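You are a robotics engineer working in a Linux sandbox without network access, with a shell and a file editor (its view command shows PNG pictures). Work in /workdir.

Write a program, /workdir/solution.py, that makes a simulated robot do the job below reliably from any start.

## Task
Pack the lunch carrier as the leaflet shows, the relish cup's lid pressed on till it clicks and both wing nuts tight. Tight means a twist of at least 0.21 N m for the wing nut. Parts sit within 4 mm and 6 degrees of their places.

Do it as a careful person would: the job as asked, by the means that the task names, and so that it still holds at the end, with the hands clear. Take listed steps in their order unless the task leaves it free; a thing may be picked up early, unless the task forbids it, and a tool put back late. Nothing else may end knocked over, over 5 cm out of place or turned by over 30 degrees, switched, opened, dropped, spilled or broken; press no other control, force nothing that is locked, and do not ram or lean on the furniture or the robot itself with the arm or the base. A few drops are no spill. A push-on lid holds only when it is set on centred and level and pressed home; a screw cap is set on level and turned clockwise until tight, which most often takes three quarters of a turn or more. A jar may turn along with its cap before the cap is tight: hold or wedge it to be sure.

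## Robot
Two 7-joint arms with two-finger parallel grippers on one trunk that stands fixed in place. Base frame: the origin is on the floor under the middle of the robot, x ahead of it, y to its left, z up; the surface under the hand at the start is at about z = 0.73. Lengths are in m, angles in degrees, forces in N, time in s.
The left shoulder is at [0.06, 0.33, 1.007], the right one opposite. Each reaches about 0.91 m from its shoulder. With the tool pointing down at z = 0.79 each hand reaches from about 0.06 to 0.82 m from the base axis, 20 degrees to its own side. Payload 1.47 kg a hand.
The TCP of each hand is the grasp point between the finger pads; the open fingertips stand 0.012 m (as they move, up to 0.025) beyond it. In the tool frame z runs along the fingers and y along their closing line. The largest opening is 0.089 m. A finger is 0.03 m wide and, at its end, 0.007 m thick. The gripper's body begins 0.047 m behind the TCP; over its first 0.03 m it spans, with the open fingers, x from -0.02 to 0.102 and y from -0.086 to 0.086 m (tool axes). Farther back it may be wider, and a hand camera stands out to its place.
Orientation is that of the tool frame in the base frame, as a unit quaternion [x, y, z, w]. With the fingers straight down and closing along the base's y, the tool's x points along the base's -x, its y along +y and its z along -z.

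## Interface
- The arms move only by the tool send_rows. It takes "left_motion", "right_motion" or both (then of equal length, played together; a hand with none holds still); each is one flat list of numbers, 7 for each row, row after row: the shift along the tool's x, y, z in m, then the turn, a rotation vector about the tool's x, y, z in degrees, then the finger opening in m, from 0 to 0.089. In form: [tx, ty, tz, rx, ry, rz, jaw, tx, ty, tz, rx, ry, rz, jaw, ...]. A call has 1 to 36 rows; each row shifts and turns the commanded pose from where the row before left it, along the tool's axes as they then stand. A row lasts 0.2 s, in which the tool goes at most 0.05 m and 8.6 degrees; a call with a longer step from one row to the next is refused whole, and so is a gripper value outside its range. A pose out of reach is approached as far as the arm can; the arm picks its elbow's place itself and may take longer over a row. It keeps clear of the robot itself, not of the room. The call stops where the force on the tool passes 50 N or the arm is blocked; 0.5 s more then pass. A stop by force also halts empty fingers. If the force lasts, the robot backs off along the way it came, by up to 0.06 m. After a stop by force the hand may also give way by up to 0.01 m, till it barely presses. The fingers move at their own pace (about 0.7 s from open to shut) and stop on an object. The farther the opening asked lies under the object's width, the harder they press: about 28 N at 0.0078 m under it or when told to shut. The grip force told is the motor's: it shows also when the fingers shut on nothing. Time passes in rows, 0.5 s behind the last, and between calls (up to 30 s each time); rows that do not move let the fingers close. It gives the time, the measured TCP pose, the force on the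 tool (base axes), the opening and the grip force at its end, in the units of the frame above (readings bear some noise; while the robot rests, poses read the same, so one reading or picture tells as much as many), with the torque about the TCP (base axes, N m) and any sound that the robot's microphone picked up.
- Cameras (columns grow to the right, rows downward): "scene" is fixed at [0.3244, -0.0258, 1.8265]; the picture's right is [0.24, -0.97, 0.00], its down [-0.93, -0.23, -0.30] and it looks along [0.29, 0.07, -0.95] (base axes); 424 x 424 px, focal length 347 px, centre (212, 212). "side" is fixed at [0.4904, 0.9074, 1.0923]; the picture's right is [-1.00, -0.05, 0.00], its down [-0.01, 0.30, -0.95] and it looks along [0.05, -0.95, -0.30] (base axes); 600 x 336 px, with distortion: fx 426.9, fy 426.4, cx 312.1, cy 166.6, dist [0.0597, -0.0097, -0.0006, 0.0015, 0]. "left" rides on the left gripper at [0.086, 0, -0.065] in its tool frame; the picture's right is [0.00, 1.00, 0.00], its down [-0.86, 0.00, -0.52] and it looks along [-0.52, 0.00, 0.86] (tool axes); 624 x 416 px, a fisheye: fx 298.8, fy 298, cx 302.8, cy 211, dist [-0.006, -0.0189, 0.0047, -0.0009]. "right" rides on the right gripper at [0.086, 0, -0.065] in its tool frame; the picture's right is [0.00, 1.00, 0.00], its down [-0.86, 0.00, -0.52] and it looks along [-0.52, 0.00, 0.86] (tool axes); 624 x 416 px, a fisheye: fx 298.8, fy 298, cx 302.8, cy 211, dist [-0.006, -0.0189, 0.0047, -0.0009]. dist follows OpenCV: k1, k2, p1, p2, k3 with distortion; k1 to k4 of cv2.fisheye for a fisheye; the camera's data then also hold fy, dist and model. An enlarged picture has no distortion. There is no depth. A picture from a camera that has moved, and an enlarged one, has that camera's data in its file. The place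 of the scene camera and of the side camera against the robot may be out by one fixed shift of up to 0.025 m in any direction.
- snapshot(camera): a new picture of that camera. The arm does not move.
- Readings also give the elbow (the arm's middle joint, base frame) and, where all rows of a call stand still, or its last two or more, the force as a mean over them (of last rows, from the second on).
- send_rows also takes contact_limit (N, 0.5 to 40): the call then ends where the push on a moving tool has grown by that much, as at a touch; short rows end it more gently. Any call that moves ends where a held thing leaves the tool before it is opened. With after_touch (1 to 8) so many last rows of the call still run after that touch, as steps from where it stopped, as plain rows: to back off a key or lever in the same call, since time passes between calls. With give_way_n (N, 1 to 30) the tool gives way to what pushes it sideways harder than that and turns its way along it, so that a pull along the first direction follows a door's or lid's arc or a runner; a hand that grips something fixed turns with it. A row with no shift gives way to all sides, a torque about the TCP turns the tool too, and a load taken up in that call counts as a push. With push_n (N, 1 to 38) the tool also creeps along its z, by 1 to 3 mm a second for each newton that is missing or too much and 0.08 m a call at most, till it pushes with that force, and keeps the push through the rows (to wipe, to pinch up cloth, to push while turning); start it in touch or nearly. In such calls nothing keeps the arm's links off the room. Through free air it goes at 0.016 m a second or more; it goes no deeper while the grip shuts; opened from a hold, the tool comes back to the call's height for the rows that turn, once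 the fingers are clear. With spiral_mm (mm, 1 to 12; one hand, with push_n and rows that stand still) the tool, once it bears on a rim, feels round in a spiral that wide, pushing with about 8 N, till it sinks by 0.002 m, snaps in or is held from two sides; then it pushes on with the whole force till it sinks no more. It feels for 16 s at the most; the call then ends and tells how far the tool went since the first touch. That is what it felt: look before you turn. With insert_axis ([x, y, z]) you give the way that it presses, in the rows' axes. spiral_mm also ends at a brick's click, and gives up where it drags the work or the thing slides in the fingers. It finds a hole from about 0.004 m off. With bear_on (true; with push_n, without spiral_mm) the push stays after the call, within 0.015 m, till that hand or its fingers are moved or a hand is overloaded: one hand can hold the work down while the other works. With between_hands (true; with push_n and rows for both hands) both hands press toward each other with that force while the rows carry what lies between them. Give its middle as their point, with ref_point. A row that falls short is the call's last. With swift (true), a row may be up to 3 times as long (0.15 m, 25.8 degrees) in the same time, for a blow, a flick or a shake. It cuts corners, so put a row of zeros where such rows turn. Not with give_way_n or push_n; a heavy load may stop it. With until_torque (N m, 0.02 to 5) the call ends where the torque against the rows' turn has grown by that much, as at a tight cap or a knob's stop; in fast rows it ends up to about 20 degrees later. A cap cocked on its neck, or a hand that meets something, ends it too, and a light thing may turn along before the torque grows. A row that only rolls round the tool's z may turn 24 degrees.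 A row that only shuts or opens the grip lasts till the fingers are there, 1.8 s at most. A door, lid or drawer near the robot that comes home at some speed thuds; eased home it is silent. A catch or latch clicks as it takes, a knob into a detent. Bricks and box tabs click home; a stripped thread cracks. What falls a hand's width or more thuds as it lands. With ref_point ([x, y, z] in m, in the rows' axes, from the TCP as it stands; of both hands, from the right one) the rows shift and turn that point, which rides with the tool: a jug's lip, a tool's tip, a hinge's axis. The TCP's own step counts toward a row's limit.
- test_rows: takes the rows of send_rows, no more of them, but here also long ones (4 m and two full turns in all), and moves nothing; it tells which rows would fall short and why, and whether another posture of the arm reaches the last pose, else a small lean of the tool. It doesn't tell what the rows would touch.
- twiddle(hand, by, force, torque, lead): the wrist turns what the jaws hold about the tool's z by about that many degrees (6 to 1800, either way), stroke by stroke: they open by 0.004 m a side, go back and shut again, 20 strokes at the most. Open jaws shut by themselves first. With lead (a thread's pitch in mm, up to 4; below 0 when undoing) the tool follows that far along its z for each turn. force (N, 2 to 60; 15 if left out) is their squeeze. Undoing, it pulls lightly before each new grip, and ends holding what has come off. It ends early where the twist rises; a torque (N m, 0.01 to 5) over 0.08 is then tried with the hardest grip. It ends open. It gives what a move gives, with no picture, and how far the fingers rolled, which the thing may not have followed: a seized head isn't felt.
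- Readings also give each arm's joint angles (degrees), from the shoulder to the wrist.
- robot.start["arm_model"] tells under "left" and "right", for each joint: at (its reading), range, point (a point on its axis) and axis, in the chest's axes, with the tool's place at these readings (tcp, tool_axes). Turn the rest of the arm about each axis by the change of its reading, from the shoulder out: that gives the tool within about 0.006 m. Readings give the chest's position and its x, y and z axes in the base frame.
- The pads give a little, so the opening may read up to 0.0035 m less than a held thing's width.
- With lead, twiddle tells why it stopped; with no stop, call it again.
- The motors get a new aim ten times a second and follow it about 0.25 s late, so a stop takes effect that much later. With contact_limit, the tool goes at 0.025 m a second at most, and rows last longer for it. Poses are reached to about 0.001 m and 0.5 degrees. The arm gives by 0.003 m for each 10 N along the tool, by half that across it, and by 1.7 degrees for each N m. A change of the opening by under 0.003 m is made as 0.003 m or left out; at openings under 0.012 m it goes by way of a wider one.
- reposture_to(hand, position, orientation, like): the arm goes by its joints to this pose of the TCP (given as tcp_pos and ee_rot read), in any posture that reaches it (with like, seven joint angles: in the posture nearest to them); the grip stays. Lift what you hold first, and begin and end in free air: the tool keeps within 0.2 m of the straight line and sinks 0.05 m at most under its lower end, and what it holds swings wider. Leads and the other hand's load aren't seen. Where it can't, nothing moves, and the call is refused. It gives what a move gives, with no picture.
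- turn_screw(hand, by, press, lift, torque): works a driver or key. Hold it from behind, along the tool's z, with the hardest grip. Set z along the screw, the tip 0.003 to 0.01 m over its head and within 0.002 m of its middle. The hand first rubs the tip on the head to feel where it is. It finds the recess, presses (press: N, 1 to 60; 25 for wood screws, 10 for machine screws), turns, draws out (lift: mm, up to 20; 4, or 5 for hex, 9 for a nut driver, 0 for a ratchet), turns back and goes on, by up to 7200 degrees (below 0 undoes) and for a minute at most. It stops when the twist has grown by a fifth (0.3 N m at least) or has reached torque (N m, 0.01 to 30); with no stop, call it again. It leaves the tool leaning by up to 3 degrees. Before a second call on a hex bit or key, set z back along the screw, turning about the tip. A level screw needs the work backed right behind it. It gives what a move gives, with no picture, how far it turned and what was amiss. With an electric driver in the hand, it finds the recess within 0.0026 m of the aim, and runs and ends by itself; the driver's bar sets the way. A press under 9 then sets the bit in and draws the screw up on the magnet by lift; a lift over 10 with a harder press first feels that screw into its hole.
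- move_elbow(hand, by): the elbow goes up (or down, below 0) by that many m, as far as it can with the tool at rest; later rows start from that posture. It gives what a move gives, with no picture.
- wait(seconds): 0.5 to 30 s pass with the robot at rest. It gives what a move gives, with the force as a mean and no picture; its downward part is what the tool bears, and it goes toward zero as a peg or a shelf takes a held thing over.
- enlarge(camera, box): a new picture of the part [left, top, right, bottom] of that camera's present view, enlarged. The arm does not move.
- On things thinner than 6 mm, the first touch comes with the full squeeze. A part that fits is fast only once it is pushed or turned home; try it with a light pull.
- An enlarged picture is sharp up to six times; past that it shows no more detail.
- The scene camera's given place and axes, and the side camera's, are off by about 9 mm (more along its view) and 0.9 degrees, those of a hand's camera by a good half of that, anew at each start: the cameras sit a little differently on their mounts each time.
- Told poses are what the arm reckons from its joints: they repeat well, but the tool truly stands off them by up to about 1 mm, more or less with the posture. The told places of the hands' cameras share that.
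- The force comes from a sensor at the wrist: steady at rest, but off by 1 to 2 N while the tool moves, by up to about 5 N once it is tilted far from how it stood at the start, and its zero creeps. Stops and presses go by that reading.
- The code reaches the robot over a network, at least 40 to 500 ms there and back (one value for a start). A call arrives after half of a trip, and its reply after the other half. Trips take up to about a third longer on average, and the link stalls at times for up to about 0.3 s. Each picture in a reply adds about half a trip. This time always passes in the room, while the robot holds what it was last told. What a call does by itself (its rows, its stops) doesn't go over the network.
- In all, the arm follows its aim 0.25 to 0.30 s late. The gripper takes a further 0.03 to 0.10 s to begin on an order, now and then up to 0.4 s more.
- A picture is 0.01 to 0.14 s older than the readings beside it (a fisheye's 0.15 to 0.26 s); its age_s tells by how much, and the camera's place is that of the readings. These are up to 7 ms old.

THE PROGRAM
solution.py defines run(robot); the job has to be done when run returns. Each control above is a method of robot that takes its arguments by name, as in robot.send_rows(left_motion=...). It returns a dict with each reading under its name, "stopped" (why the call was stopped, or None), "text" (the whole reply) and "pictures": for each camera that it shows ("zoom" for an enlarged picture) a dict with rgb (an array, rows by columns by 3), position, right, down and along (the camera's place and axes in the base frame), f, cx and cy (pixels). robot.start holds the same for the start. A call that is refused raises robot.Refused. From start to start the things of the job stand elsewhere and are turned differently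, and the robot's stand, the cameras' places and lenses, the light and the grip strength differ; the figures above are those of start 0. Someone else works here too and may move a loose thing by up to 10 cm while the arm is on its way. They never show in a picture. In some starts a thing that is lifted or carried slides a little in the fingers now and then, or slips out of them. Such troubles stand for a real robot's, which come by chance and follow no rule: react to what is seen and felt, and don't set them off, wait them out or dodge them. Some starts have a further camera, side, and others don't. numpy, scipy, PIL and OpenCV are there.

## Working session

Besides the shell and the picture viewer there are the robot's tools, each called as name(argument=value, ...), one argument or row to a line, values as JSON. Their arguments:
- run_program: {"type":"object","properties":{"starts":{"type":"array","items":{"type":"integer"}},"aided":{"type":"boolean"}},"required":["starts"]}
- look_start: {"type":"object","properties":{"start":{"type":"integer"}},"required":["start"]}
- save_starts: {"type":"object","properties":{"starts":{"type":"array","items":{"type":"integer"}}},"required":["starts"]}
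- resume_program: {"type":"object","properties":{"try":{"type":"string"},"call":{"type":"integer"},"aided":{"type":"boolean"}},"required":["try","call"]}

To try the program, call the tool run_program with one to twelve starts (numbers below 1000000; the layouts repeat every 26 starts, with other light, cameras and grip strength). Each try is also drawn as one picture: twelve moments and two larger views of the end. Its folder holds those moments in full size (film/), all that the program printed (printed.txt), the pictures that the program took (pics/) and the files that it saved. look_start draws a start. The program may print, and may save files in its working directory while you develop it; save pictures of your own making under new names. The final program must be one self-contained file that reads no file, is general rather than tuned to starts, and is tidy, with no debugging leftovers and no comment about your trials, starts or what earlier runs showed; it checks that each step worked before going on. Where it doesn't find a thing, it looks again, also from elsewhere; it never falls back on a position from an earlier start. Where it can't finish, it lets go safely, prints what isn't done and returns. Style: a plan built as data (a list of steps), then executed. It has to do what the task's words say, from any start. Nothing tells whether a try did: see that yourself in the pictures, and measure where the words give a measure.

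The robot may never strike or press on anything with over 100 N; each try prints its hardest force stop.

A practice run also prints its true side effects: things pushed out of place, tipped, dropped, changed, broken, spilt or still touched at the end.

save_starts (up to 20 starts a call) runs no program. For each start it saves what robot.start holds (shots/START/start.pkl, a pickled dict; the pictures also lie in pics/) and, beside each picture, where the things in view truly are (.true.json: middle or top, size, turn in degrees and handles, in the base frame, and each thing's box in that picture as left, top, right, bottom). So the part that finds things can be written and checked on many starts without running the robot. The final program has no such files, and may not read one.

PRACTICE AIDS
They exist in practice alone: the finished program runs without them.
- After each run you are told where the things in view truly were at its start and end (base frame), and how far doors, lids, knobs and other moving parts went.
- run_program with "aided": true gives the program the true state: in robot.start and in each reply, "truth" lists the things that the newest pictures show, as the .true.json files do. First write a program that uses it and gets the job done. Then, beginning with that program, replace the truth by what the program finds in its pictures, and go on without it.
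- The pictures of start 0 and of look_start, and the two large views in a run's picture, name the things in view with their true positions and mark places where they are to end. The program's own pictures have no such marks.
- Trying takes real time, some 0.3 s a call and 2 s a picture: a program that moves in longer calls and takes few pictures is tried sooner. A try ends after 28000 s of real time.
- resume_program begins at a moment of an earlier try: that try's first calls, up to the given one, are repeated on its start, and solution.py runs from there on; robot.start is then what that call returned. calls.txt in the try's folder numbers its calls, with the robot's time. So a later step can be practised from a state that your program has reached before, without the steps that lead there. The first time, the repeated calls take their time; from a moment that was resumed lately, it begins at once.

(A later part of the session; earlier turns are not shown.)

```bash
cd /workdir; cat src/25_parts.py src/60_plan.py
```

```text
# ---------------------------------------------------------------- the parts (own axes: z up from the foot, in mm)

SIDES = (-1, 1)
ROD_X, ROD_TOP = 74, 200


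def toppled(height, radius):
    """How a round part rests upside down, and how on its side."""
    return [[pose(height * MM * Z, rot(X, 180))], [pose(np.array([0, height / 2, radius]) * MM, rot(X, 90))]]


class Shape:
    """What a part looks like. plan is a flat outline by which it is searched for, period its symmetry in degrees
    (0 if it is round), patch some points of its own colour and grain (mm) the size of its details. fallen holds
    groups of like poses in which it can rest on a level top other than upright."""

    period, colour, solids, grain, fallen = 180, None, [], 2.0, []
    marks = patch = np.zeros((1, 3))

    @property
    def leeway(self):
        return leeway(4, 4, 3, 4 if self.period else 0)

    def paint(self, eye):
        """Some points on the side that faces the eye, and their colour."""
        return self.patch, self.colour

    def outline(self, eye):
        edges = self.edges(eye)
        return edges[~hidden(self.solids, eye, edges[:, :3])]

    def skin(self):
        return np.vstack([solid.skin() for solid in self.solids])


class Rod(Shape):
    """The threaded end of a rod, with its axes at the tip."""

    name, period, grain, leeway = "rod", 0, 0.3, leeway(1, 1, 0, 0)
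    profile = [(2, 0), (2.45, -1)] + [ring for k in range(1, 7) for ring in ((3.02, -k - 0.5), (2.55, -k - 1))]

    def edges(self, eye):
        front = np.degrees(np.arctan2(eye[1], eye[0]))
        if angle_between(eye, Z) < 65:
            grazed = np.degrees(np.arccos(max(-1, -0.57 * eye[2] / (np.hypot(*eye[:2]) + 1e-9))))
            rims = [arc((0, 0, -1.8), 3.03, 1 + int(grazed / 15 - 6.5), front + s * 95, front + s * grazed)
                    for s in SIDES]
            bevels = [placed(turn(Z, front + s * grazed), line((3.03, 0, -1.8), (2, 0, 0), 4))
                      for s in SIDES if grazed < 170]
            return np.vstack([arc((0, 0, 0), 2, 20), *rims, *bevels, flanks(eye, 0, 3.03, (-13, -3), 7),
                              flanks(eye, 0, 3, (-40, -17), 4), near_arc(eye, 3, -13.8, 6)])
        across = rot(Z, front) @ Y
        teeth = [line(s * r * across + z * Z, s * r2 * across + z2 * Z, 5 if z == 0 else 1)
                 for s in SIDES for (r, z), (r2, z2) in zip(self.profile, self.profile[1:])]
        top = front if eye[2] < 0 else front + 180
        return np.vstack(teeth + [arc((0, 0, 0), 2, 14, top - 70, top + 70)]
                         + [arc((0, 0, z), r, 3, front - 60, front + 60) for r, z in self.profile[2::2]])


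class Frame(Shape):
    name, leeway = "frame", leeway(4, 1, 0, 4)
    plan = np.vstack([arc((0, 0, 3), 60, 20, a, a + 140) for a in (20, 200)]
                     + [line((s * 62, t * 13, 3), (s * 85, t * 13, 3), 6) for s in SIDES for t in SIDES]
                     + [line((s * 86, -11, 3), (s * 86, 11, 3), 6) for s in SIDES])
    solids = ([Drum(59.5, (0, 2.5)), Box((-85.5, 85.5), (-12.5, 12.5), (0, 2.5))]
              + [Drum(2.7, (0, ROD_TOP), s * ROD_X) for s in SIDES])

    def edges(self, eye):
        return np.vstack([self.plan] + [flanks(eye, s * ROD_X, 3, (15, ROD_TOP - 2), 10) for s in SIDES])


class Pan(Shape):
    marks = grid([-ROD_X, ROD_X], [0], [28]) * MM
    plan = np.vstack([arc((0, 0, 41), 56.1, 44), arc((0, 0, 41), 52.1, 44)]
                     + [arc((s * ROD_X, 0, 34), 4.12, 12) for s in SIDES]
                     + [arc((s * ROD_X, 0, 34), 10.97, 16, 90 * (1 - s) - 115, 90 * (1 - s) + 115) for s in SIDES]
                     + [line((s * 58, t * 8.9, 34), (s * 66, t * 8.9, 34), 3) for s in SIDES for t in SIDES])
    patch = np.vstack([arc((s * ROD_X, 0, 34), 7.5, 12) for s in SIDES])[:, :3]
    solids = ([Bowl(55.6, (4, 40.7), 52, 6), Drum(51, (0, 4))] + [Drum(10.7, (28, 33.8), s * ROD_X) for s in SIDES]
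              + [Box((s * 55, s * 70), (-8.7, 8.7), (28, 33.8)) for s in SIDES])

    def __init__(self, name, colour):
        self.name, self.colour = name, colour

    def edges(self, eye):
        return np.vstack([self.plan, flanks(eye, 0, 55.7, (8, 26), 4), near_arc(eye, 55.7, 4.4, 12)])


class Cup(Shape):
    name, period, colour, fallen = "relish cup", 0, (150, 50, 80), toppled(24, 23)
    plan = np.vstack([arc((0, 0, 24), 22.95, 32), arc((0, 0, 24), 20.4, 32)])
    patch = arc((0, 0, 20), 9, 16)[:, :3]
    solids = [Drum(22.8, (2.2, 23.8)), Drum(20.8, (0.2, 2.2))]

    def paint(self, eye):
        return (self.patch, self.colour) if angle_between(eye, Z) < 70 else (self.patch - 16 * MM * Z, (200, 185, 165))

    def edges(self, eye):
        return np.vstack([self.plan, flanks(eye, 0, 23, (4, 22), 6), arc((0, 0, 2), 23, 34), arc((0, 0, 0), 21, 30)])


class CupLid(Shape):
    name, period, colour, fallen = "relish cup lid", 0, (210, 95, 30), toppled(12, 26.5)
    plan = arc((0, 0, 11.1), 26.45, 48)
    patch = arc((0, 0, 8), 12, 16)[:, :3]
    solids = [Drum(26.2, (0.2, 10.9))]

    def paint(self, eye):
        return self.patch, self.colour if eye[2] > 0 else (165, 85, 45)

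    def edges(self, eye):
        return np.vstack([self.plan, flanks(eye, 0, 26.5, (1, 10), 4)] + [arc((0, 0, 0), r, 44) for r in (26.5, 23.2)])


class PanLid(Shape):
    name, period, colour, fallen = "pan lid", 0, (200, 190, 170), toppled(27, 56)[:1]
    plan = arc((0, 0, 7.9), 55.9, 64)
    patch = arc((0, 0, 8), 38, 24)[:, :3]
    solids = [Drum(55.5, (6.2, 7.7)), Drum(50.4, (1.6, 6.2)), Drum(48.9, (0.1, 1.6)),
              Drum(10.5, (8, 24)), Drum(12.2, (24, 26.8))]

    def edges(self, eye):
        if eye[2] < 0:
            return np.vstack([arc((0, 0, 6), 55.9, 48), near_arc(eye, 55.9, 7.9, 20), arc((0, 0, 0), 46.75, 56),
                              near_arc(eye, 50.8, 1.5, 16)])
        return np.vstack([self.plan, arc((0, 0, 27), 12.4, 24), flanks(eye, 0, 10.7, (10, 22), 4),
                          near_arc(eye, 10.7, 8.7, 12)])


class Handle(Shape):
    name, colour = "handle", (140, 75, 55)
    fallen = [[turn(X, droop) @ pose((0, 33 * MM, 12 * MM), rot(X, 90)) for droop in (0, 9, 18, -12)]]
    marks = grid([-ROD_X, ROD_X], [0], [31]) * MM
    plan = np.vstack([line((-84, s * 12, 35), (84, s * 12, 35), 28) for s in SIDES]
                     + [line((s * 85.9, -11, 35), (s * 85.9, 11, 35), 8) for s in SIDES]
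                     + [arc((s * ROD_X, 0, 35), 4, 16) for s in SIDES])
    patch = line((-16, 0, 73), (16, 0, 73), 12)[:, :3]
    solids = ([Box((-85.7, 85.7), (-11.8, 11.8), (31, 34.8)), Box((-20.5, 20.5), (-5.5, 5.5), (66.5, 77.5)),
               Box((-32, 32), (-2.5, 2.5), (69, 75))]
              + [Box((s * 81, s * 85.7), (-11.8, 11.8), (0, 31)) for s in SIDES]
              + [Drum(2.6, (35, 70), s * 30) for s in SIDES])

    def edges(self, eye):
        to = eye / MM - (0, 0, 72)
        angles = np.arctan2(to[2], to[1]) + np.array(SIDES) * np.arccos(min(1, 7.4 / np.hypot(*to[1:])))
        wood = [line((-12, y, 72 + z), (12, y, 72 + z), 8) for y, z in 7.4 * np.c_[np.cos(angles), np.sin(angles)]]
        for s in SIDES:
            middle = np.degrees(np.arctan2(to[1], -to[2])) + 180 * (s * to[0] > 21)
            end = pose((s * 21.4 * MM, 0, 72 * MM), rot(Y, 90))
            wood.append(placed(end, arc(0, 6.3, 14, middle - 65, middle + 65)))
        face = np.sign(to[1]) * 11.9
        side = [line((-79, face, 31), (79, face, 31), 20)] + [line((s * x, face, 2), (s * x, face, 29), 6)
                                                              for s in SIDES for x in (81.9, 85.9)]
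        posts = [flanks(eye, s * 30, 2.9, (42, 62), 4) for s in SIDES]
        return np.vstack([self.plan] + wood + posts + (side if abs(unit(to)[1]) > 0.6 else []))


class Nut(Shape):
    colour, grain, leeway = (145, 105, 35), 0.9, leeway(4, 4, 5, 10)
    fallen = [[pose((0, 9.5 * MM, height * MM), rot(X, tilt) @ rot(Z, roll))
               for height, tilt, roll in ((7, 90, -17), (7, 90, 0), (7, 90, 17), (10.2, 116, 0))]]
    wing = [(4.6, 0.3), (11, 0.3), (16, 7.1), (16, 16.3), (14.3, 18.7), (10.8, 18.7), (8.3, 17.1), (4.6, 7.6)]
    patch = grid([-13, -11, -9, 9, 11, 13], [0], [7, 10, 13]) * MM

    def __init__(self, name):
        self.name = name
        self.solids = [Drum(6.85, (0.1, 8.9))] + [Plate([(s * x * 0.99, z) for x, z in self.wing], 1.75) for s in SIDES]
        self.fixed = np.vstack(
            [arc((0, 0, z), 7, 8, a, a + 130) for z in (0, 9) for a in (25, 205)]
            + [line((s * a[0], y, a[1]), (s * b[0], y, b[1]), n) for s in SIDES for y in (-1.88, 1.88)
               for a, b, n in zip(self.wing, self.wing[1:], (2, 5, 6, 1, 2, 1, 6))]
            + [line((s * 6.75, y, 1), (s * 6.75, y, 8), 3) for s in SIDES for y in (-1.95, 1.95)])

    def edges(self, eye):
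        return np.vstack([self.fixed, flanks(eye, 0, 7, (0.5, 8.5), 4)] + [arc((0, 0, z), 3.27, 12) for z in (0, 9)])


ROD, FRAME, CUP, CUP_LID, PAN_LID, HANDLE = Rod(), Frame(), Cup(), CupLid(), PanLid(), Handle()
NUTS = [Nut("first wing nut"), Nut("second wing nut")]
BLUE, YELLOW = Pan("blue pan", (40, 60, 140)), Pan("yellow pan", (215, 165, 35))
GREEN, RED = Pan("green pan", (60, 120, 70)), Pan("red pan", (160, 40, 35))
PANS = [BLUE, YELLOW, GREEN, RED]


# ---------------------------------------------------------------- the plan

@dataclass(eq=False)
class Step:
    """action(job, part, *details) has worked once the part is in the job's list that outcome names."""

    text: str
    action: object
    part: Shape
    outcome: str = "packed"
    details: tuple = ()

    def done(self, job):
        return self.part in getattr(job, self.outcome)


PLAN = [
    Step("look over the table and find the frame", Job.take_stock, FRAME, "found"),
    Step("thread the blue pan on the rods", Job.thread_on, BLUE, details=(wall_grips, 7)),
    Step("thread the yellow pan on the rods", Job.thread_on, YELLOW, details=(wall_grips, 45)),
    Step("thread the green pan on the rods", Job.thread_on, GREEN, details=(wall_grips, 83)),
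    Step("thread the red pan on the rods", Job.thread_on, RED, details=(wall_grips, 121)),
    Step("set the relish cup in the red pan", Job.set_on, CUP, details=(CUP_GRIPS, RED, 8)),
    Step("set the lid on the relish cup", Job.set_on, CUP_LID, details=(CUP_LID_GRIPS, CUP, 16)),
    Step("press the relish cup's lid home", Job.press_home, CUP_LID, "fastened"),
    Step("centre the relish cup in the red pan", Job.centre, CUP, "centred", (CUP_LID, CUP_LID_GRIPS, RED)),
    Step("set the pan lid on the red pan", Job.set_on, PAN_LID, details=(KNOB_GRIPS, RED, 36.5)),
    Step("thread the handle on the rods", Job.thread_on, HANDLE, details=(wood_grips, 155)),
    Step("set the first wing nut on a rod", Job.start_nut, NUTS[0]),
    Step("spin the first wing nut down", Job.run_down, NUTS[0], "snug"),
    Step("set the second wing nut on the other rod", Job.start_nut, NUTS[1]),
    Step("spin the second wing nut down", Job.run_down, NUTS[1], "snug"),
    Step("tighten the first wing nut", Job.tighten, NUTS[0], "fastened"),
    Step("tighten the second wing nut", Job.tighten, NUTS[1], "fastened"),
]

ATTEMPTS = 8


def run(robot):
    """Carries out the first step that is not done, again and again. After a trouble that is the look round,
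    unless the part is still in the hand and gets one more try from there."""
    job, failures = Job(robot), []
    for _ in range(ATTEMPTS * len(PLAN)):
        step = next((step for step in PLAN if not step.done(job)), None)
        if step is None or failures.count(step) == ATTEMPTS:
            break
        try:
            step.action(job, step.part, *step.details)
        except (Trouble, robot.Refused) as trouble:
            print(f"Could not {step.text}: {trouble}.")
            failures.append(step)
            if failures.count(step) % 2 == 0 or not job.holder(step.part):
                job.found.clear()
    for _ in range(ATTEMPTS):
        try:
            job.retire()
            break
        except (Trouble, robot.Refused) as trouble:
            print(f"Could not take the hands away: {trouble}.")
    undone = [step.text for step in PLAN[1:] if not step.done(job)]
    print(f"Not done: {'; '.join(undone)}." if undone else "The carrier is packed and both wing nuts are tight.")
```

```bash
cd /workdir; sed -n 300,480p src/50_job.py
```

```text
    # Handling.

    def holder(self, part):
        """The hand that carries a part on its way to the carrier, if any."""
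        carrying = [hand for hand in self.hands if hand.load is part and hand.grips_something]
        return carrying[0] if carrying and self.aimed and self.aimed[0] is part else None

    def grasp(self, part, grips, goals, rise):
        """Closes a hand on a part so that it can go to one of the goals; gives the hand."""
        for height, reach in ((0.09, 12), (0.03, 4)):
            hand, g, _ = self.choose(part, grips, goals, rise)
            hand.jaw, over = g.opening, hand.drawn_in(shifted(self.places[part] @ g.at, height * Z))
            if np.less(gap(hand.pose, over), (0.1, 35)).all() and over[2, 3] < hand.pose[2, 3] < self.ceiling:
                hand.go(over)
            else:
                self.travel(hand, over)
            tool = self.sight(hand, part, reach) @ g.at
        self.tried.append((part, tool))
        hand.go(shifted(tool, 0.03 * Z))
        touched = not hand.feel(shifted(tool, 2 * MM * bool(g.sink) * Z), 5, stride=4 * MM)
        if touched and gap(hand.pose, tool)[0] > 3.5 * MM:
            raise Trouble(f"the fingers met something on their way round the {part.name}")
        if g.sink:
            hand.feel(shifted(tool, -g.sink * Z), 3, stride=0.7 * MM)
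        elif touched:
            hand.go(shifted(hand.pose, 1.5 * MM * Z))
        hand.close(g)
        return hand

    def pick(self, part, grips, goals, rise):
        hand = self.grasp(part, grips, goals, rise)
        at = self.places.pop(part)
        if part not in self.homes or foot_of(part, at)[2] < BOARD_Z + 0.004:
            self.homes[part] = foot_of(part, at)
        hand.load, hand.hold, hand.attitude = part, inv(hand.pose) @ at, at
        for each in self.hands:
            each.heard.clear()
        start = hand.pose
        if not hand.feel(shifted(start, 0.025 * Z), 8, stride=5 * MM) and hand.grips_something:
            hand.go(start, stride=2 * MM)
            self.let_go(hand)
            raise Trouble(f"the {part.name} does not come free")
        if not hand.grips_something:
            raise Trouble(f"the {hand.side} hand gets no hold of the {part.name}")
        return hand

    def meeting(self, giver, taker, grips, goals, rise):
        """The pose in which a hand should hold its load out, and the other's grip that takes it on to a goal."""
        place, toward = np.array([0.55, 0.1 * giver.outward, 1.08]), -giver.outward * Y
        poses = [giver.posed(place, rot(Z, yaw) @ unit(toward - dip * Z), roll)
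                 for yaw, dip, roll in grid(span(30, 30), (0, 0.4, 1), span(135, 22.5))]
        poses = [(strain, P) for P in poses if np.isfinite(strain := giver.strain(P))]
        fingers = [solid.skin() for gape in (giver.jaw, giver.grip.opening) for solid in finger_solids(gape)]
        skin, least, choice = np.vstack([HAND_SKIN] + fingers) + place, np.inf, None
        for g in sorted(grips(UPRIGHT), key=lambda g: g.cost):
            cost, T = g.cost, shifted(giver.hold @ g.at, place)
            if cost < least:
                cost += self.cramp(T, g.opening, skin, -T[:3, 2], 3 * MM)
            if cost < least:
                cost += self.easiest(taker, [goal @ g.at for goal in goals], g.opening, self.obstacles(), rise)[0]
            for strain, P in poses if cost < least else []:
                T = P @ giver.hold @ g.at
                effort = cost + strain + max(taker.strain(T), taker.strain(backed_off(T)))
                if effort < least and (effort := effort + crowding(giver, P, taker, T)) < least:
                    least, choice = effort, (P, g)
        if choice is None:
            raise Trouble(f"the hands find no way to turn the {giver.load.name} upright")
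        return choice

    def hand_over(self, part, grips, goals, rise):
        """Takes up a fallen part with one hand and passes it to the other, which it gives, the right way up."""
        self.aimed = None
        giver = self.pick(part, FALLEN_GRIPS[part], [self.places[part]], 0.04)
        taker = next(hand for hand in self.hands if hand is not giver)
        self.check_hold(giver)
        held_out, g = self.meeting(giver, taker, grips, goals, rise)
        self.travel(giver, held_out)
        self.check_hold(giver)
        at, taker.jaw = giver.pose @ giver.hold, g.opening
        self.move(taker, backed_off(at @ g.at))
        taker.go(at @ g.at @ pose(-0.04 * Z))
        score, at = best_fit(part, [at], taker.look(carry(at, part.skin), 0.01), (4, 3, 2, 1.2, 0.7, 0.4))
        if score < 0.55:
            raise Trouble(f"the {taker.side} hand does not see the {part.name} in the other")
        if not taker.feel(at @ g.at, 5):
            raise Trouble(f"the fingers met something on their way round the {part.name}")
        taker.close(g)
        if not taker.grips_something:
            raise Trouble(f"the {taker.side} hand gets no hold of the {part.name}")
        taker.load, taker.hold, taker.attitude, giver.load = part, inv(taker.pose) @ at, UPRIGHT, None
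        giver.set_jaw(giver.grip.opening)
        giver.go(giver.pose @ pose(-0.08 * Z), stride=0.012)
        self.park(giver)
        return taker

    def lift_clear(self, hand):
        hand.rest()
        hand.aim = hand.told
        hand.feel(hand.raised(hand.pose, self.ceiling), 12, stride=5 * MM)

    def has_fallen(self, part):
        return part in FALLEN_GRIPS and tilt_of(self.locate(part)) > 50

    def fetch(self, part, grips, goals, rise):
        """Has a part in a hand, ready for one of the goals on the carrier; gives the hand and that goal's index."""
        if hand := self.holder(part):
            self.lift_clear(hand)
        else:
            hand = (self.hand_over if self.has_fallen(part) else self.pick)(part, grips, goals, rise)
        self.check_hold(hand)
        k = self.easiest(hand, [goal @ inv(hand.hold) for goal in goals], hand.grip.opening, self.obstacles(), rise)[1]
        if k is None:
            raise Trouble(f"the {part.name} lies awkwardly in the fingers")
        self.aimed = part, inv(self.places[FRAME]) @ goals[k]
        return hand, k

    def lower(self, hand, tool, asked, asides, limit, stride, beyond=7 * MM):
        """Lowers a load to its seat; tool(rise) is the hand's pose that far over it, and asked what the arm needs for
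        tool(0). Where the load catches, it is set down again at each of the asides. Gives how high it stays."""
        rise = None
        for aside in [None] + asides:
            if rise is not None:
                asked = shifted(hand.line_up(shifted(tool(rise + 3 * MM), aside), 0.6 * MM), -(rise + 3 * MM) * Z)
            hand.feel(shifted(asked, -beyond * Z), limit, stride)
            if (hand.pose - tool(0))[2, 3] > SEATED:
                with contextlib.suppress(Trouble):
                    self.check_hold(hand)
            if (rise := (hand.pose - tool(0))[2, 3]) < SEATED:
                break
        return rise

    def let_go(self, hand):
        """Opens the fingers and draws them off the part."""
        if hand.load:
            self.places[hand.load], hand.load = hand.pose @ hand.hold, None
        hand.set_jaw(hand.grip.opening)
        hand.go(hand.drawn_in(shifted(hand.pose, 0.04 * Z)), stride=0.012)

    def put_down(self, hand, place):
        """Sets what a hand holds down on the table or a board, at about that pose."""
        self.travel(hand, hand.drawn_in(shifted(place @ inv(hand.hold), 0.06 * Z)))
        with contextlib.suppress(Trouble):
            self.check_hold(hand)
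        hand.go(hand.drawn_in(shifted(place @ inv(hand.hold), 0.04 * Z)))
        hand.feel(shifted(place @ inv(hand.hold), -0.015 * Z), 3, stride=3 * MM)
        self.let_go(hand)

    def put_back(self, hand):
        """Sets a load down where it came from. If that is not free, or the load is a nut, which is safer and easier
        to take from the middle of a board, it goes to the nearest place where a pan stood."""
        part, obstacles = hand.load, self.obstacles()
        homes = sorted((self.homes[pan] for pan in PANS if pan in self.homes),
                       key=lambda home: np.linalg.norm(home - hand.shoulder))
        free = [home for home in [self.homes[part]] * (part not in NUTS) + homes
                if np.hypot(*(obstacles - home)[:, :2].T).min() > 0.04]

        def standing(home, yaw):
            T = turn(Z, yaw) @ hand.attitude
            return shifted(T, home - foot_of(part, T))

        goals = (goal for home in free for yaw in (0, 45, -45, 90, -90, 135, -135, 180)
                 if self.easiest(hand, [(goal := standing(home, yaw)) @ inv(hand.hold)], hand.grip.opening,
                                 obstacles, 0.03)[0] < np.inf)
        self.put_down(hand, next(goals, standing(self.homes[part], 0)))

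    def check_seat(self, hand, part, seat):
        if not sits(part, self.sight(hand, part, 3), seat):
            raise Trouble(f"the {part.name} does not sit as it should")
        self.pack(part)

    def pack(self, part):
        self.places[part], self.aimed = levelled(self.places[part]), None
        self.packed.append(part)

    def unpack(self, part):
        """No longer counts on a part being on its seat, so that the next look round checks it."""
        self.aimed = part, inv(self.places[FRAME]) @ self.places[part]
        self.packed.remove(part)

    def free_hands(self):
        """Takes the hands off the work, putting back whatever they still carry."""
```

```bash
cd /workdir; cat src/45_grips.py src/35_finding.py; cat dev/t.sh; ls runs | tail -15
```

```text
# ---------------------------------------------------------------- ways to hold the parts

@dataclass(eq=False)
class Grip:
    """The tool's pose in a part's axes, the openings to come with and to hold by, and how unwelcome it is.
    sink is how far the fingers may go on down, to touch what the part lies on."""

    at: np.ndarray
    opening: float
    shut: float
    cost: float
    sink: float


def tool_at(tip, yaw, lean=0, roll=0):
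    """Fingers down at tip (mm), closing along y turned by yaw. A lean above 0 tips them so that the camera rises;
    a roll lifts one finger."""
    return level(np.array(tip) * MM, yaw) @ DOWN @ turn(Y, lean) @ turn(X, roll)


def grip(tool, width, spare, squeeze, cost=0.0, depth=0.0, sink=0.0):
    """A grip with the fingertips depth beyond the pose tool, on something of that width (all in mm)."""
    at = tool @ pose((0, 0, depth * MM - fingertip(width * MM)))
    return Grip(at, (width + 2 * spare) * MM, max(0, width - squeeze) * MM, cost, sink * MM)


def wall_grips(at):
    """Grips on a pan's wall, about midway between its lugs."""
    return [grip(tool_at(rot(Z, side + off) @ (54, 0, 29), side + off + flip, lean), 4, 9, 10,
                 abs(off) / 30 + abs(lean) / 20)
            for side, off, flip, lean in grid((90, 270), (0, -15, 15, -30, 30), (-90, 90), (0, -8, 8))]


def round_grips(height, width, spare, squeeze):
    """Grips across an upright round part, with the fingertips at that height."""
    return lambda at: [grip(tool_at(rot(Z, yaw) @ (aside, 0, height + 0.27 * abs(lean)), yaw, lean),
                            width, spare, squeeze, abs(lean) / 20 + abs(aside) / 8)
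                       for yaw, lean, aside in grid(range(0, 360, 20), (0, -8, 8, -16, 16), (0, -10, 10))]


def wood_grips(at):
    """Grips across the wooden bar of an upright handle."""
    return [grip(tool_at((0, 0, 72), yaw, lean, roll), 14.8, 10, 10, (abs(lean) + abs(roll)) / 20, depth=20)
            for yaw, lean, roll in grid((0, 180), (0, -10, 10, -20, 20), (0, -10, 10, -20, 20))]


def from_above(at, tools, *sizes, **options):
    """Grips on a fallen part in those of some tool poses that point steeply down, and that leave the part's top
    free of the gripper and its camera."""
    slants = [angle_between(at[:3, :3] @ T[:3, 2], -Z) for T in tools]
    return [grip(T, *sizes, slant / 30, **options) for T, slant in zip(tools, slants)
            if slant < 30 and T[2, 2] > 0.12 * T[2, 0] + 0.11]


def rim_grips(part, width, heights):
    """Grips across a round part that lies upside down or on its side, with the fingertips at these two heights."""
    tools = [turn(Z, spin) @ inv(rests[0]) @ tool_at((0, 0, height + 0.27 * abs(lean)), yaw, lean)
             for rests, height in zip(part.fallen, heights)
             for spin, yaw, lean in grid(range(0, 360, 12), (90, 270), span(24, 8))]
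    return lambda at: from_above(at, tools, width, 4, 3)


def ring_grips(at):
    """Grips on the wall of the foot ring of a pan lid that lies upside down."""
    return [grip(turn(X, 180) @ tool_at(rot(Z, around) @ (47.5, 0, 0.27 * abs(lean) - 5.8), around + flip, lean),
                 6.5, 4, 10, abs(lean) / 4)
            for around, flip, lean in grid(range(0, 360, 10), (-90, 90), (0, -6, 6))]


def hoop_grips(at):
    """Grips across the hoop of a handle that lies on its side."""
    tools = [tool_at((0, 0, 56), yaw, lean) for yaw, lean in grid((90, 270), span(120, 7.5))]
    return from_above(at, tools, 66, 9, 10, depth=3, sink=5)


def face_grips(at):
    """Grips on the flat of an upright nut's wings."""
    return [grip(tool_at((0, 0, 10.5), yaw), 3.8, 6, 4) for yaw in (0, 180)]


def fingertip_presses(height):
    """The shut fingers standing on the middle of a part of that height."""
    return lambda at: [grip(tool_at((0, 0, height), yaw), 0, 0, 0) for yaw in range(0, 360, 20)]


def leaning_presses():
    """Tool poses in which the shut fingers lean in from the side and touch the pan lid beside its knob."""
    tips = np.vstack([solid.skin() for solid in finger_solids(0) if solid.high[2] > 0.01])
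    poses = [turn(Z, around) @ pose(0.04 * X) @ turn(Z, aside) @ turn(Y, lean) @ grip(tool_at(0 * Z, spin), 0, 0, 0).at
             for around, aside, lean, spin in grid(range(0, 360, 15), span(50, 25), (55, 68), (0, 90, 180, 270))]
    return [shifted(T, (8 * MM - carry(T, tips)[:, 2].min()) * Z) for T in poses]


def pinches(at, base, width, faces, widest_lean, least_bite, slant):
    """Grips on a nut, however it lies, about as at the tool pose base and at most slant degrees from straight down.
    The pads reach over a point of each of the faces; by least_bite even if the fingers stay on a board's edge
    beside the nut (all in mm)."""
    up, grips = at[2, :3], []
    floor = (NUTS[0].skin @ up).min()
    step = (BOARD_Z - TABLE_Z) / MM if at[2, 3] + floor < (BOARD_Z + TABLE_Z) / 2 else 0
    corners = np.vstack([grid((-15.8, 15.8), np.multiply(SIDES, width / 2 + out), [back])
                         for out, back in ((7, 0), (12, -0.9))]) * MM
    for flip, lean, roll, aside in grid((0, 180), span(widest_lean, 7.5), span(18, 6), (-8, 0, 8)):
        tool = base @ turn(Z, flip) @ turn(Y, lean) @ turn(X, roll) @ pose(aside * MM * X)
        steep = -tool[:3, 2] @ up
        if steep > np.cos(np.radians(slant)):
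            room = ((carry(tool, corners) @ up).min() - floor) / MM - 1
            depth = min(7, room / steep)
            lift = max(0, step - room + depth * steep)
            under_pads = [carry(inv(tool), face * MM) / MM for face in faces]
            bite = depth - max(points[np.abs(points[:, 0]) < 15, 2].min(initial=99) for points in under_pads)
            if bite > 0.5 and bite - lift > least_bite:
                cost = max(0, 4 - bite + lift) + (roll / 18) ** 2 + max(6 - 6 * steep, 34 - 40 * steep)
                tool = shifted(tool, lift * MM * up)
                grips.append(grip(tool, width, 5, width, cost + abs(aside) / 80, depth, sink=5 + lift))
    return grips


ACROSS_WINGS = tool_at((0, 0, 12), 90), 32, [grid([16 * side], (-1.9, 1.9), (10, 14)) for side in SIDES]


def wing_grips(least_bite):
    """Grips across a nut's wing tips that leave its foot free."""
    return lambda at: pinches(at, *ACROSS_WINGS, 112.5, least_bite, 33)


def moving_grips(at):
    """Grips that will do to move a nut: across its wing tips, on its flats, or from its foot to its wing tops.
    As a last resort the fingers close round its hub from any side, and the nut settles between them."""
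    foot = np.vstack([arc(0, 6, 12)[:, :3] / MM, grid((-10, 10), (-1.9, 1.9), [0])])
    tops, flats, hub = grid((-12, 12), (-1.9, 1.9), [18.7]), grid((-12, 12), [0], (8, 14)), grid([0], [0], [6])
    ways = ACROSS_WINGS, (tool_at((0, 0, 12), 0), 14, [flats]), (pose(9.35 * MM * Z, rot(X, 90)), 18.7, [foot, tops])
    sides = [inv(at) @ level(carry(at, 9 * MM * Z), yaw) @ DOWN for yaw in range(0, 180, 20)]
    return ([g for way in ways for g in pinches(at, *way, 180, -np.inf, 50)]
            + [replace(g, cost=g.cost + 12) for T in sides for g in pinches(at, T, 34, [hub], 45, -np.inf, 50)])


CUP_GRIPS, CUP_LID_GRIPS, KNOB_GRIPS = round_grips(8, 46, 4, 3), round_grips(2, 53, 4, 3), round_grips(11, 24.8, 8, 10)
FALLEN_GRIPS = {CUP: rim_grips(CUP, 46, (6, 16)), CUP_LID: rim_grips(CUP_LID, 53, (2.5, 19)),
                PAN_LID: ring_grips, HANDLE: hoop_grips}


# ---------------------------------------------------------------- finding parts

TABLE_Z, BOARD_Z = 0.730, 0.738
CELL = 1.5 * MM
UPRIGHT = np.eye(4)
NO_FIT = 0, None


def overhead(view, z):
    """The table's width round the camera as a map on the plane at height z: its points and their pixels."""
    xs, ys = np.arange(0.36, 0.96, CELL), view.eye[1] + span(0.45, CELL)
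    points = np.dstack([*np.meshgrid(xs, ys), np.full((len(ys), len(xs)), z)])
    return points, view.project(points)


def tint(rgb):
    logs = np.log(np.asarray(rgb, float) + 12)
    return logs - logs.mean(-1, keepdims=True)


def hue(rgb):
    """A colour without its share of white, which glare adds to."""
    return np.subtract(rgb, min(rgb)) / max(np.ptp(rgb), 0.15 * max(rgb), 1)


def right_colour(shape, T, view):
    patch, colour = shape.paint(carry(inv(T), view.eye))
    seen = None if colour is None else view.colour(carry(T, patch))
    if seen is None:
        return colour is None
    if shape in PANS:
        return np.linalg.norm(hue(colour) - hue(seen)) < 0.42
    return np.linalg.norm(tint(colour) - tint(seen)) < 0.6


def turned(shape, rest, step):
    """A way to rest, in each of the directions that look different."""
    period = (shape.period or step) if abs(rest[2, 2]) > 0.9 else 360
    return [turn(Z, yaw) @ rest for yaw in np.arange(0, period, step)]


def best_fit(shape, guesses, view, reaches):
    """The best of the guesses once each is drawn onto the picture, the earlier one if in doubt: (match, pose)."""
    best = NO_FIT
    while guesses:
        before = best
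        for T in guesses:
            T = refine(shape, T, [view], shape.leeway, reaches)
            if (score := match(shape, T, [view])) > best[0] + 0.015:
                best = score, T
        guesses = [] if best is before else [best[1]]
    return best


def spot(shape, view, z, rests=(UPRIGHT,)):
    """Searches a whole picture for a part at about the height z, in one of some like ways to rest: (match, pose)."""
    rest = rests[0]
    plan = shape.plan if rest is UPRIGHT else shape.outline(carry(inv(rest), Z))
    heights = carry(rest, plan[:, :3])[:, 2]
    layers, maps = np.round(heights / 0.012), {}
    for layer in np.unique(layers):
        points, pixels = overhead(view, z + heights[layers == layer].mean())
        maps[layer] = edge_field(sample(view.image, pixels), 1.5) * view.inside(pixels)[..., None]
    half, scores = int(0.1 / CELL), -1
    for T in turned(shape, rest, 5):
        total = 0
        for layer, edges in maps.items():
            outline = placed(T, plan[layers == layer])
            column, row = np.round(outline[:, :2] / CELL).astype(int).T + half
            stencil = np.zeros((2 * half + 1, 2 * half + 1, 2), np.float32)
            np.add.at(stencil, (row, column), -doubled(outline[:, 3:5]) / len(plan))
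            for k in (0, 1):
                total += cv2.filter2D(edges[..., k], -1, stencil[..., k], borderType=cv2.BORDER_CONSTANT)
        scores = np.maximum(scores, total)
    shifts = grid(span(3 * MM, 1.5 * MM), span(3 * MM, 1.5 * MM), [0])
    feet = [(*points[at][:2], z) for at in peaks(scores, 6, 16)]
    guesses = [T for foot in feet for rest in rests for T in
               search(shape, [shifted(T, foot) for T in turned(shape, rest, 4)], shifts, view, 1.5, keep=1)]
    return best_fit(shape, [T for T in guesses if right_colour(shape, T, view)], view, (4, 3, 2, 1.5, 1))


def brass_blobs(view, z):
    """Places at the height z where something small is yellower than its surroundings, the likeliest first."""
    points, pixels = overhead(view, z + 7 * MM)
    yellow = tint(sample(cv2.GaussianBlur(view.rgb, (0, 0), 0.8), pixels)) @ (0.3, 0.7, -1.0)
    levels = np.clip(80 * yellow + 80, 0, 255).astype(np.uint8)
    ground = cv2.morphologyEx(cv2.medianBlur(levels, 5), cv2.MORPH_OPEN,
                              cv2.getStructuringElement(cv2.MORPH_ELLIPSE, (21, 21)))
    scores = cv2.GaussianBlur((levels.astype(np.float32) - ground) * view.inside(pixels, 8), (0, 0), 4)
    blobs = [points[at] for at in peaks(scores, 30, 16) if scores[at] > 5]
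    around = 4 * MM * grid(span(1, 1), span(1, 1), [0])
    return [p - 7 * MM * Z for p in blobs if 0.41 < p[0] < 0.87 and view.clear(p + around).all()]


def nut_near(nut, foot, view):
    """Fits a nut, upright or on its side, that lies in plain sight close to a point: (match, pose)."""
    shifts = grid(span(8, 1), span(8, 1), [0]) * MM
    guesses = [T for rest in [UPRIGHT] + nut.fallen[0] for T in
               search(nut, [shifted(T, foot) for T in turned(nut, rest, 10)], shifts, view, 1.0, keep=2, points=60)]
    score, T = best_fit(nut, guesses, view, (2, 1.5, 1, 0.7, 0.4))
    return (score, T) if score and view.clear(carry(T, nut.skin)).mean() > 0.7 else NO_FIT


def rest_near(shape, guess, view, z, rests):
    """Fits a part that lies about as guessed at the height z, in one of some like ways to rest: (match, pose)."""
    middle = carry(guess, shape.skin.mean(0))
    shifts = grid(span(9, 1.5), span(9, 1.5), (-8, -4, 0)) * MM
    poses = [level((*middle[:2], z), yaw_of(guess) + off) @ rest for off in span(6, 3) for rest in rests]
    return best_fit(shape, [guess] + search(shape, poses, shifts, view, 1.0, keep=6), view, (4, 3, 2, 1.2, 0.7, 0.4))


def near_fit(shape, guess, view, reach, swing=0):
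    """Fits a part that is within reach (mm) of a guess, and turned by as many degrees or by swing: (match, pose)."""
    step = min(reach / 4, shape.grain)
    angles = span(max(reach, swing), reach / 3) if shape.period else [0]
    turns = [pose(guess[:3, 3], rot(Z, a) @ guess[:3, :3]) for a in angles]
    shifts = grid(span(reach, step), span(reach, step), [0]) * MM
    guesses = search(shape, turns, shifts, view, step / 2)
    return best_fit(shape, [guess] + guesses, view, shape.grain * np.array([1.5, 1, 0.6, 0.35, 0.2]))


def hold_fit(shape, guess, view):
    """Fits a part in the fingers, where it may have slid or swung between the pads: (match, pose)."""
    pinch = view.tool @ pose((fingertip(view.opening) - 5 * MM) * Z)
    swung = [pinch @ turn(Y, a) @ turn(X, b) @ inv(pinch) @ guess for a, b in grid(span(18, 3), span(4, 4))]
    slides = grid(span(8, 1), [0], span(8, 1)) * shape.grain * MM @ view.tool[:3, :3].T
    guesses = search(shape, swung, slides, view, shape.grain / 2, points=60)
    return best_fit(shape, [guess] + guesses, view, shape.grain * np.array([2, 1.5, 1, 0.6, 0.35, 0.2]))


def rod_near(tip, view, reach):
    """Fits a rod's tip that is seen within reach (mm) of a guess, without trying to tell its distance."""
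    across = unit(np.cross(Z, view.eye - tip[:3, 3]))
    plane = np.array([across, np.cross(across, unit(view.eye - tip[:3, 3]))])
    guesses = search(ROD, [tip], grid(span(reach, 0.15), span(reach, 0.15)) @ plane * MM, view, 0.15, points=90)
    return best_fit(ROD, guesses, view, (0.3, 0.18, 0.1, 0.06))


def frame_from(guess, sightings):
    """The frame's pose that fits lines of sight (side, eye, a point on it) to its rod tips; and the worst miss."""
    def at(x):
        return level(guess[:3, 3] + x[:3], yaw_of(guess) + np.degrees(x[3]))

    def misses(x):
        return np.concatenate([np.cross(rod_tip(at(x), side)[:3, 3] - eye, unit(point - eye))
                               for side, eye, point in sightings]) / (0.2 * MM)

    x = solve(misses, np.zeros(4), np.array([0.02, 0.02, 0.7 * MM, 0.2]), soft=10)
    return at(x), np.abs(misses(x)).max() * 0.2 * MM


def rod_tip(frame, side):
    return frame @ pose((side * ROD_X * MM, 0, ROD_TOP * MM))
#!/bin/bash
# t.sh RUN lo hi [width]
awk -F'[[ ]' -v a=$2 -v b=$3 '$2>=a && $2<=b' /workdir/runs/$1/trace.txt | grep -v checkpoint | cut -c1-${4:-170}
041_start146
042_start146
042_start7
043_start153
043_start157
043_start158
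043_start159
043_start160
043_start161
043_start162
043_start163
043_start164
043_start165
043_start166
043_start167
```

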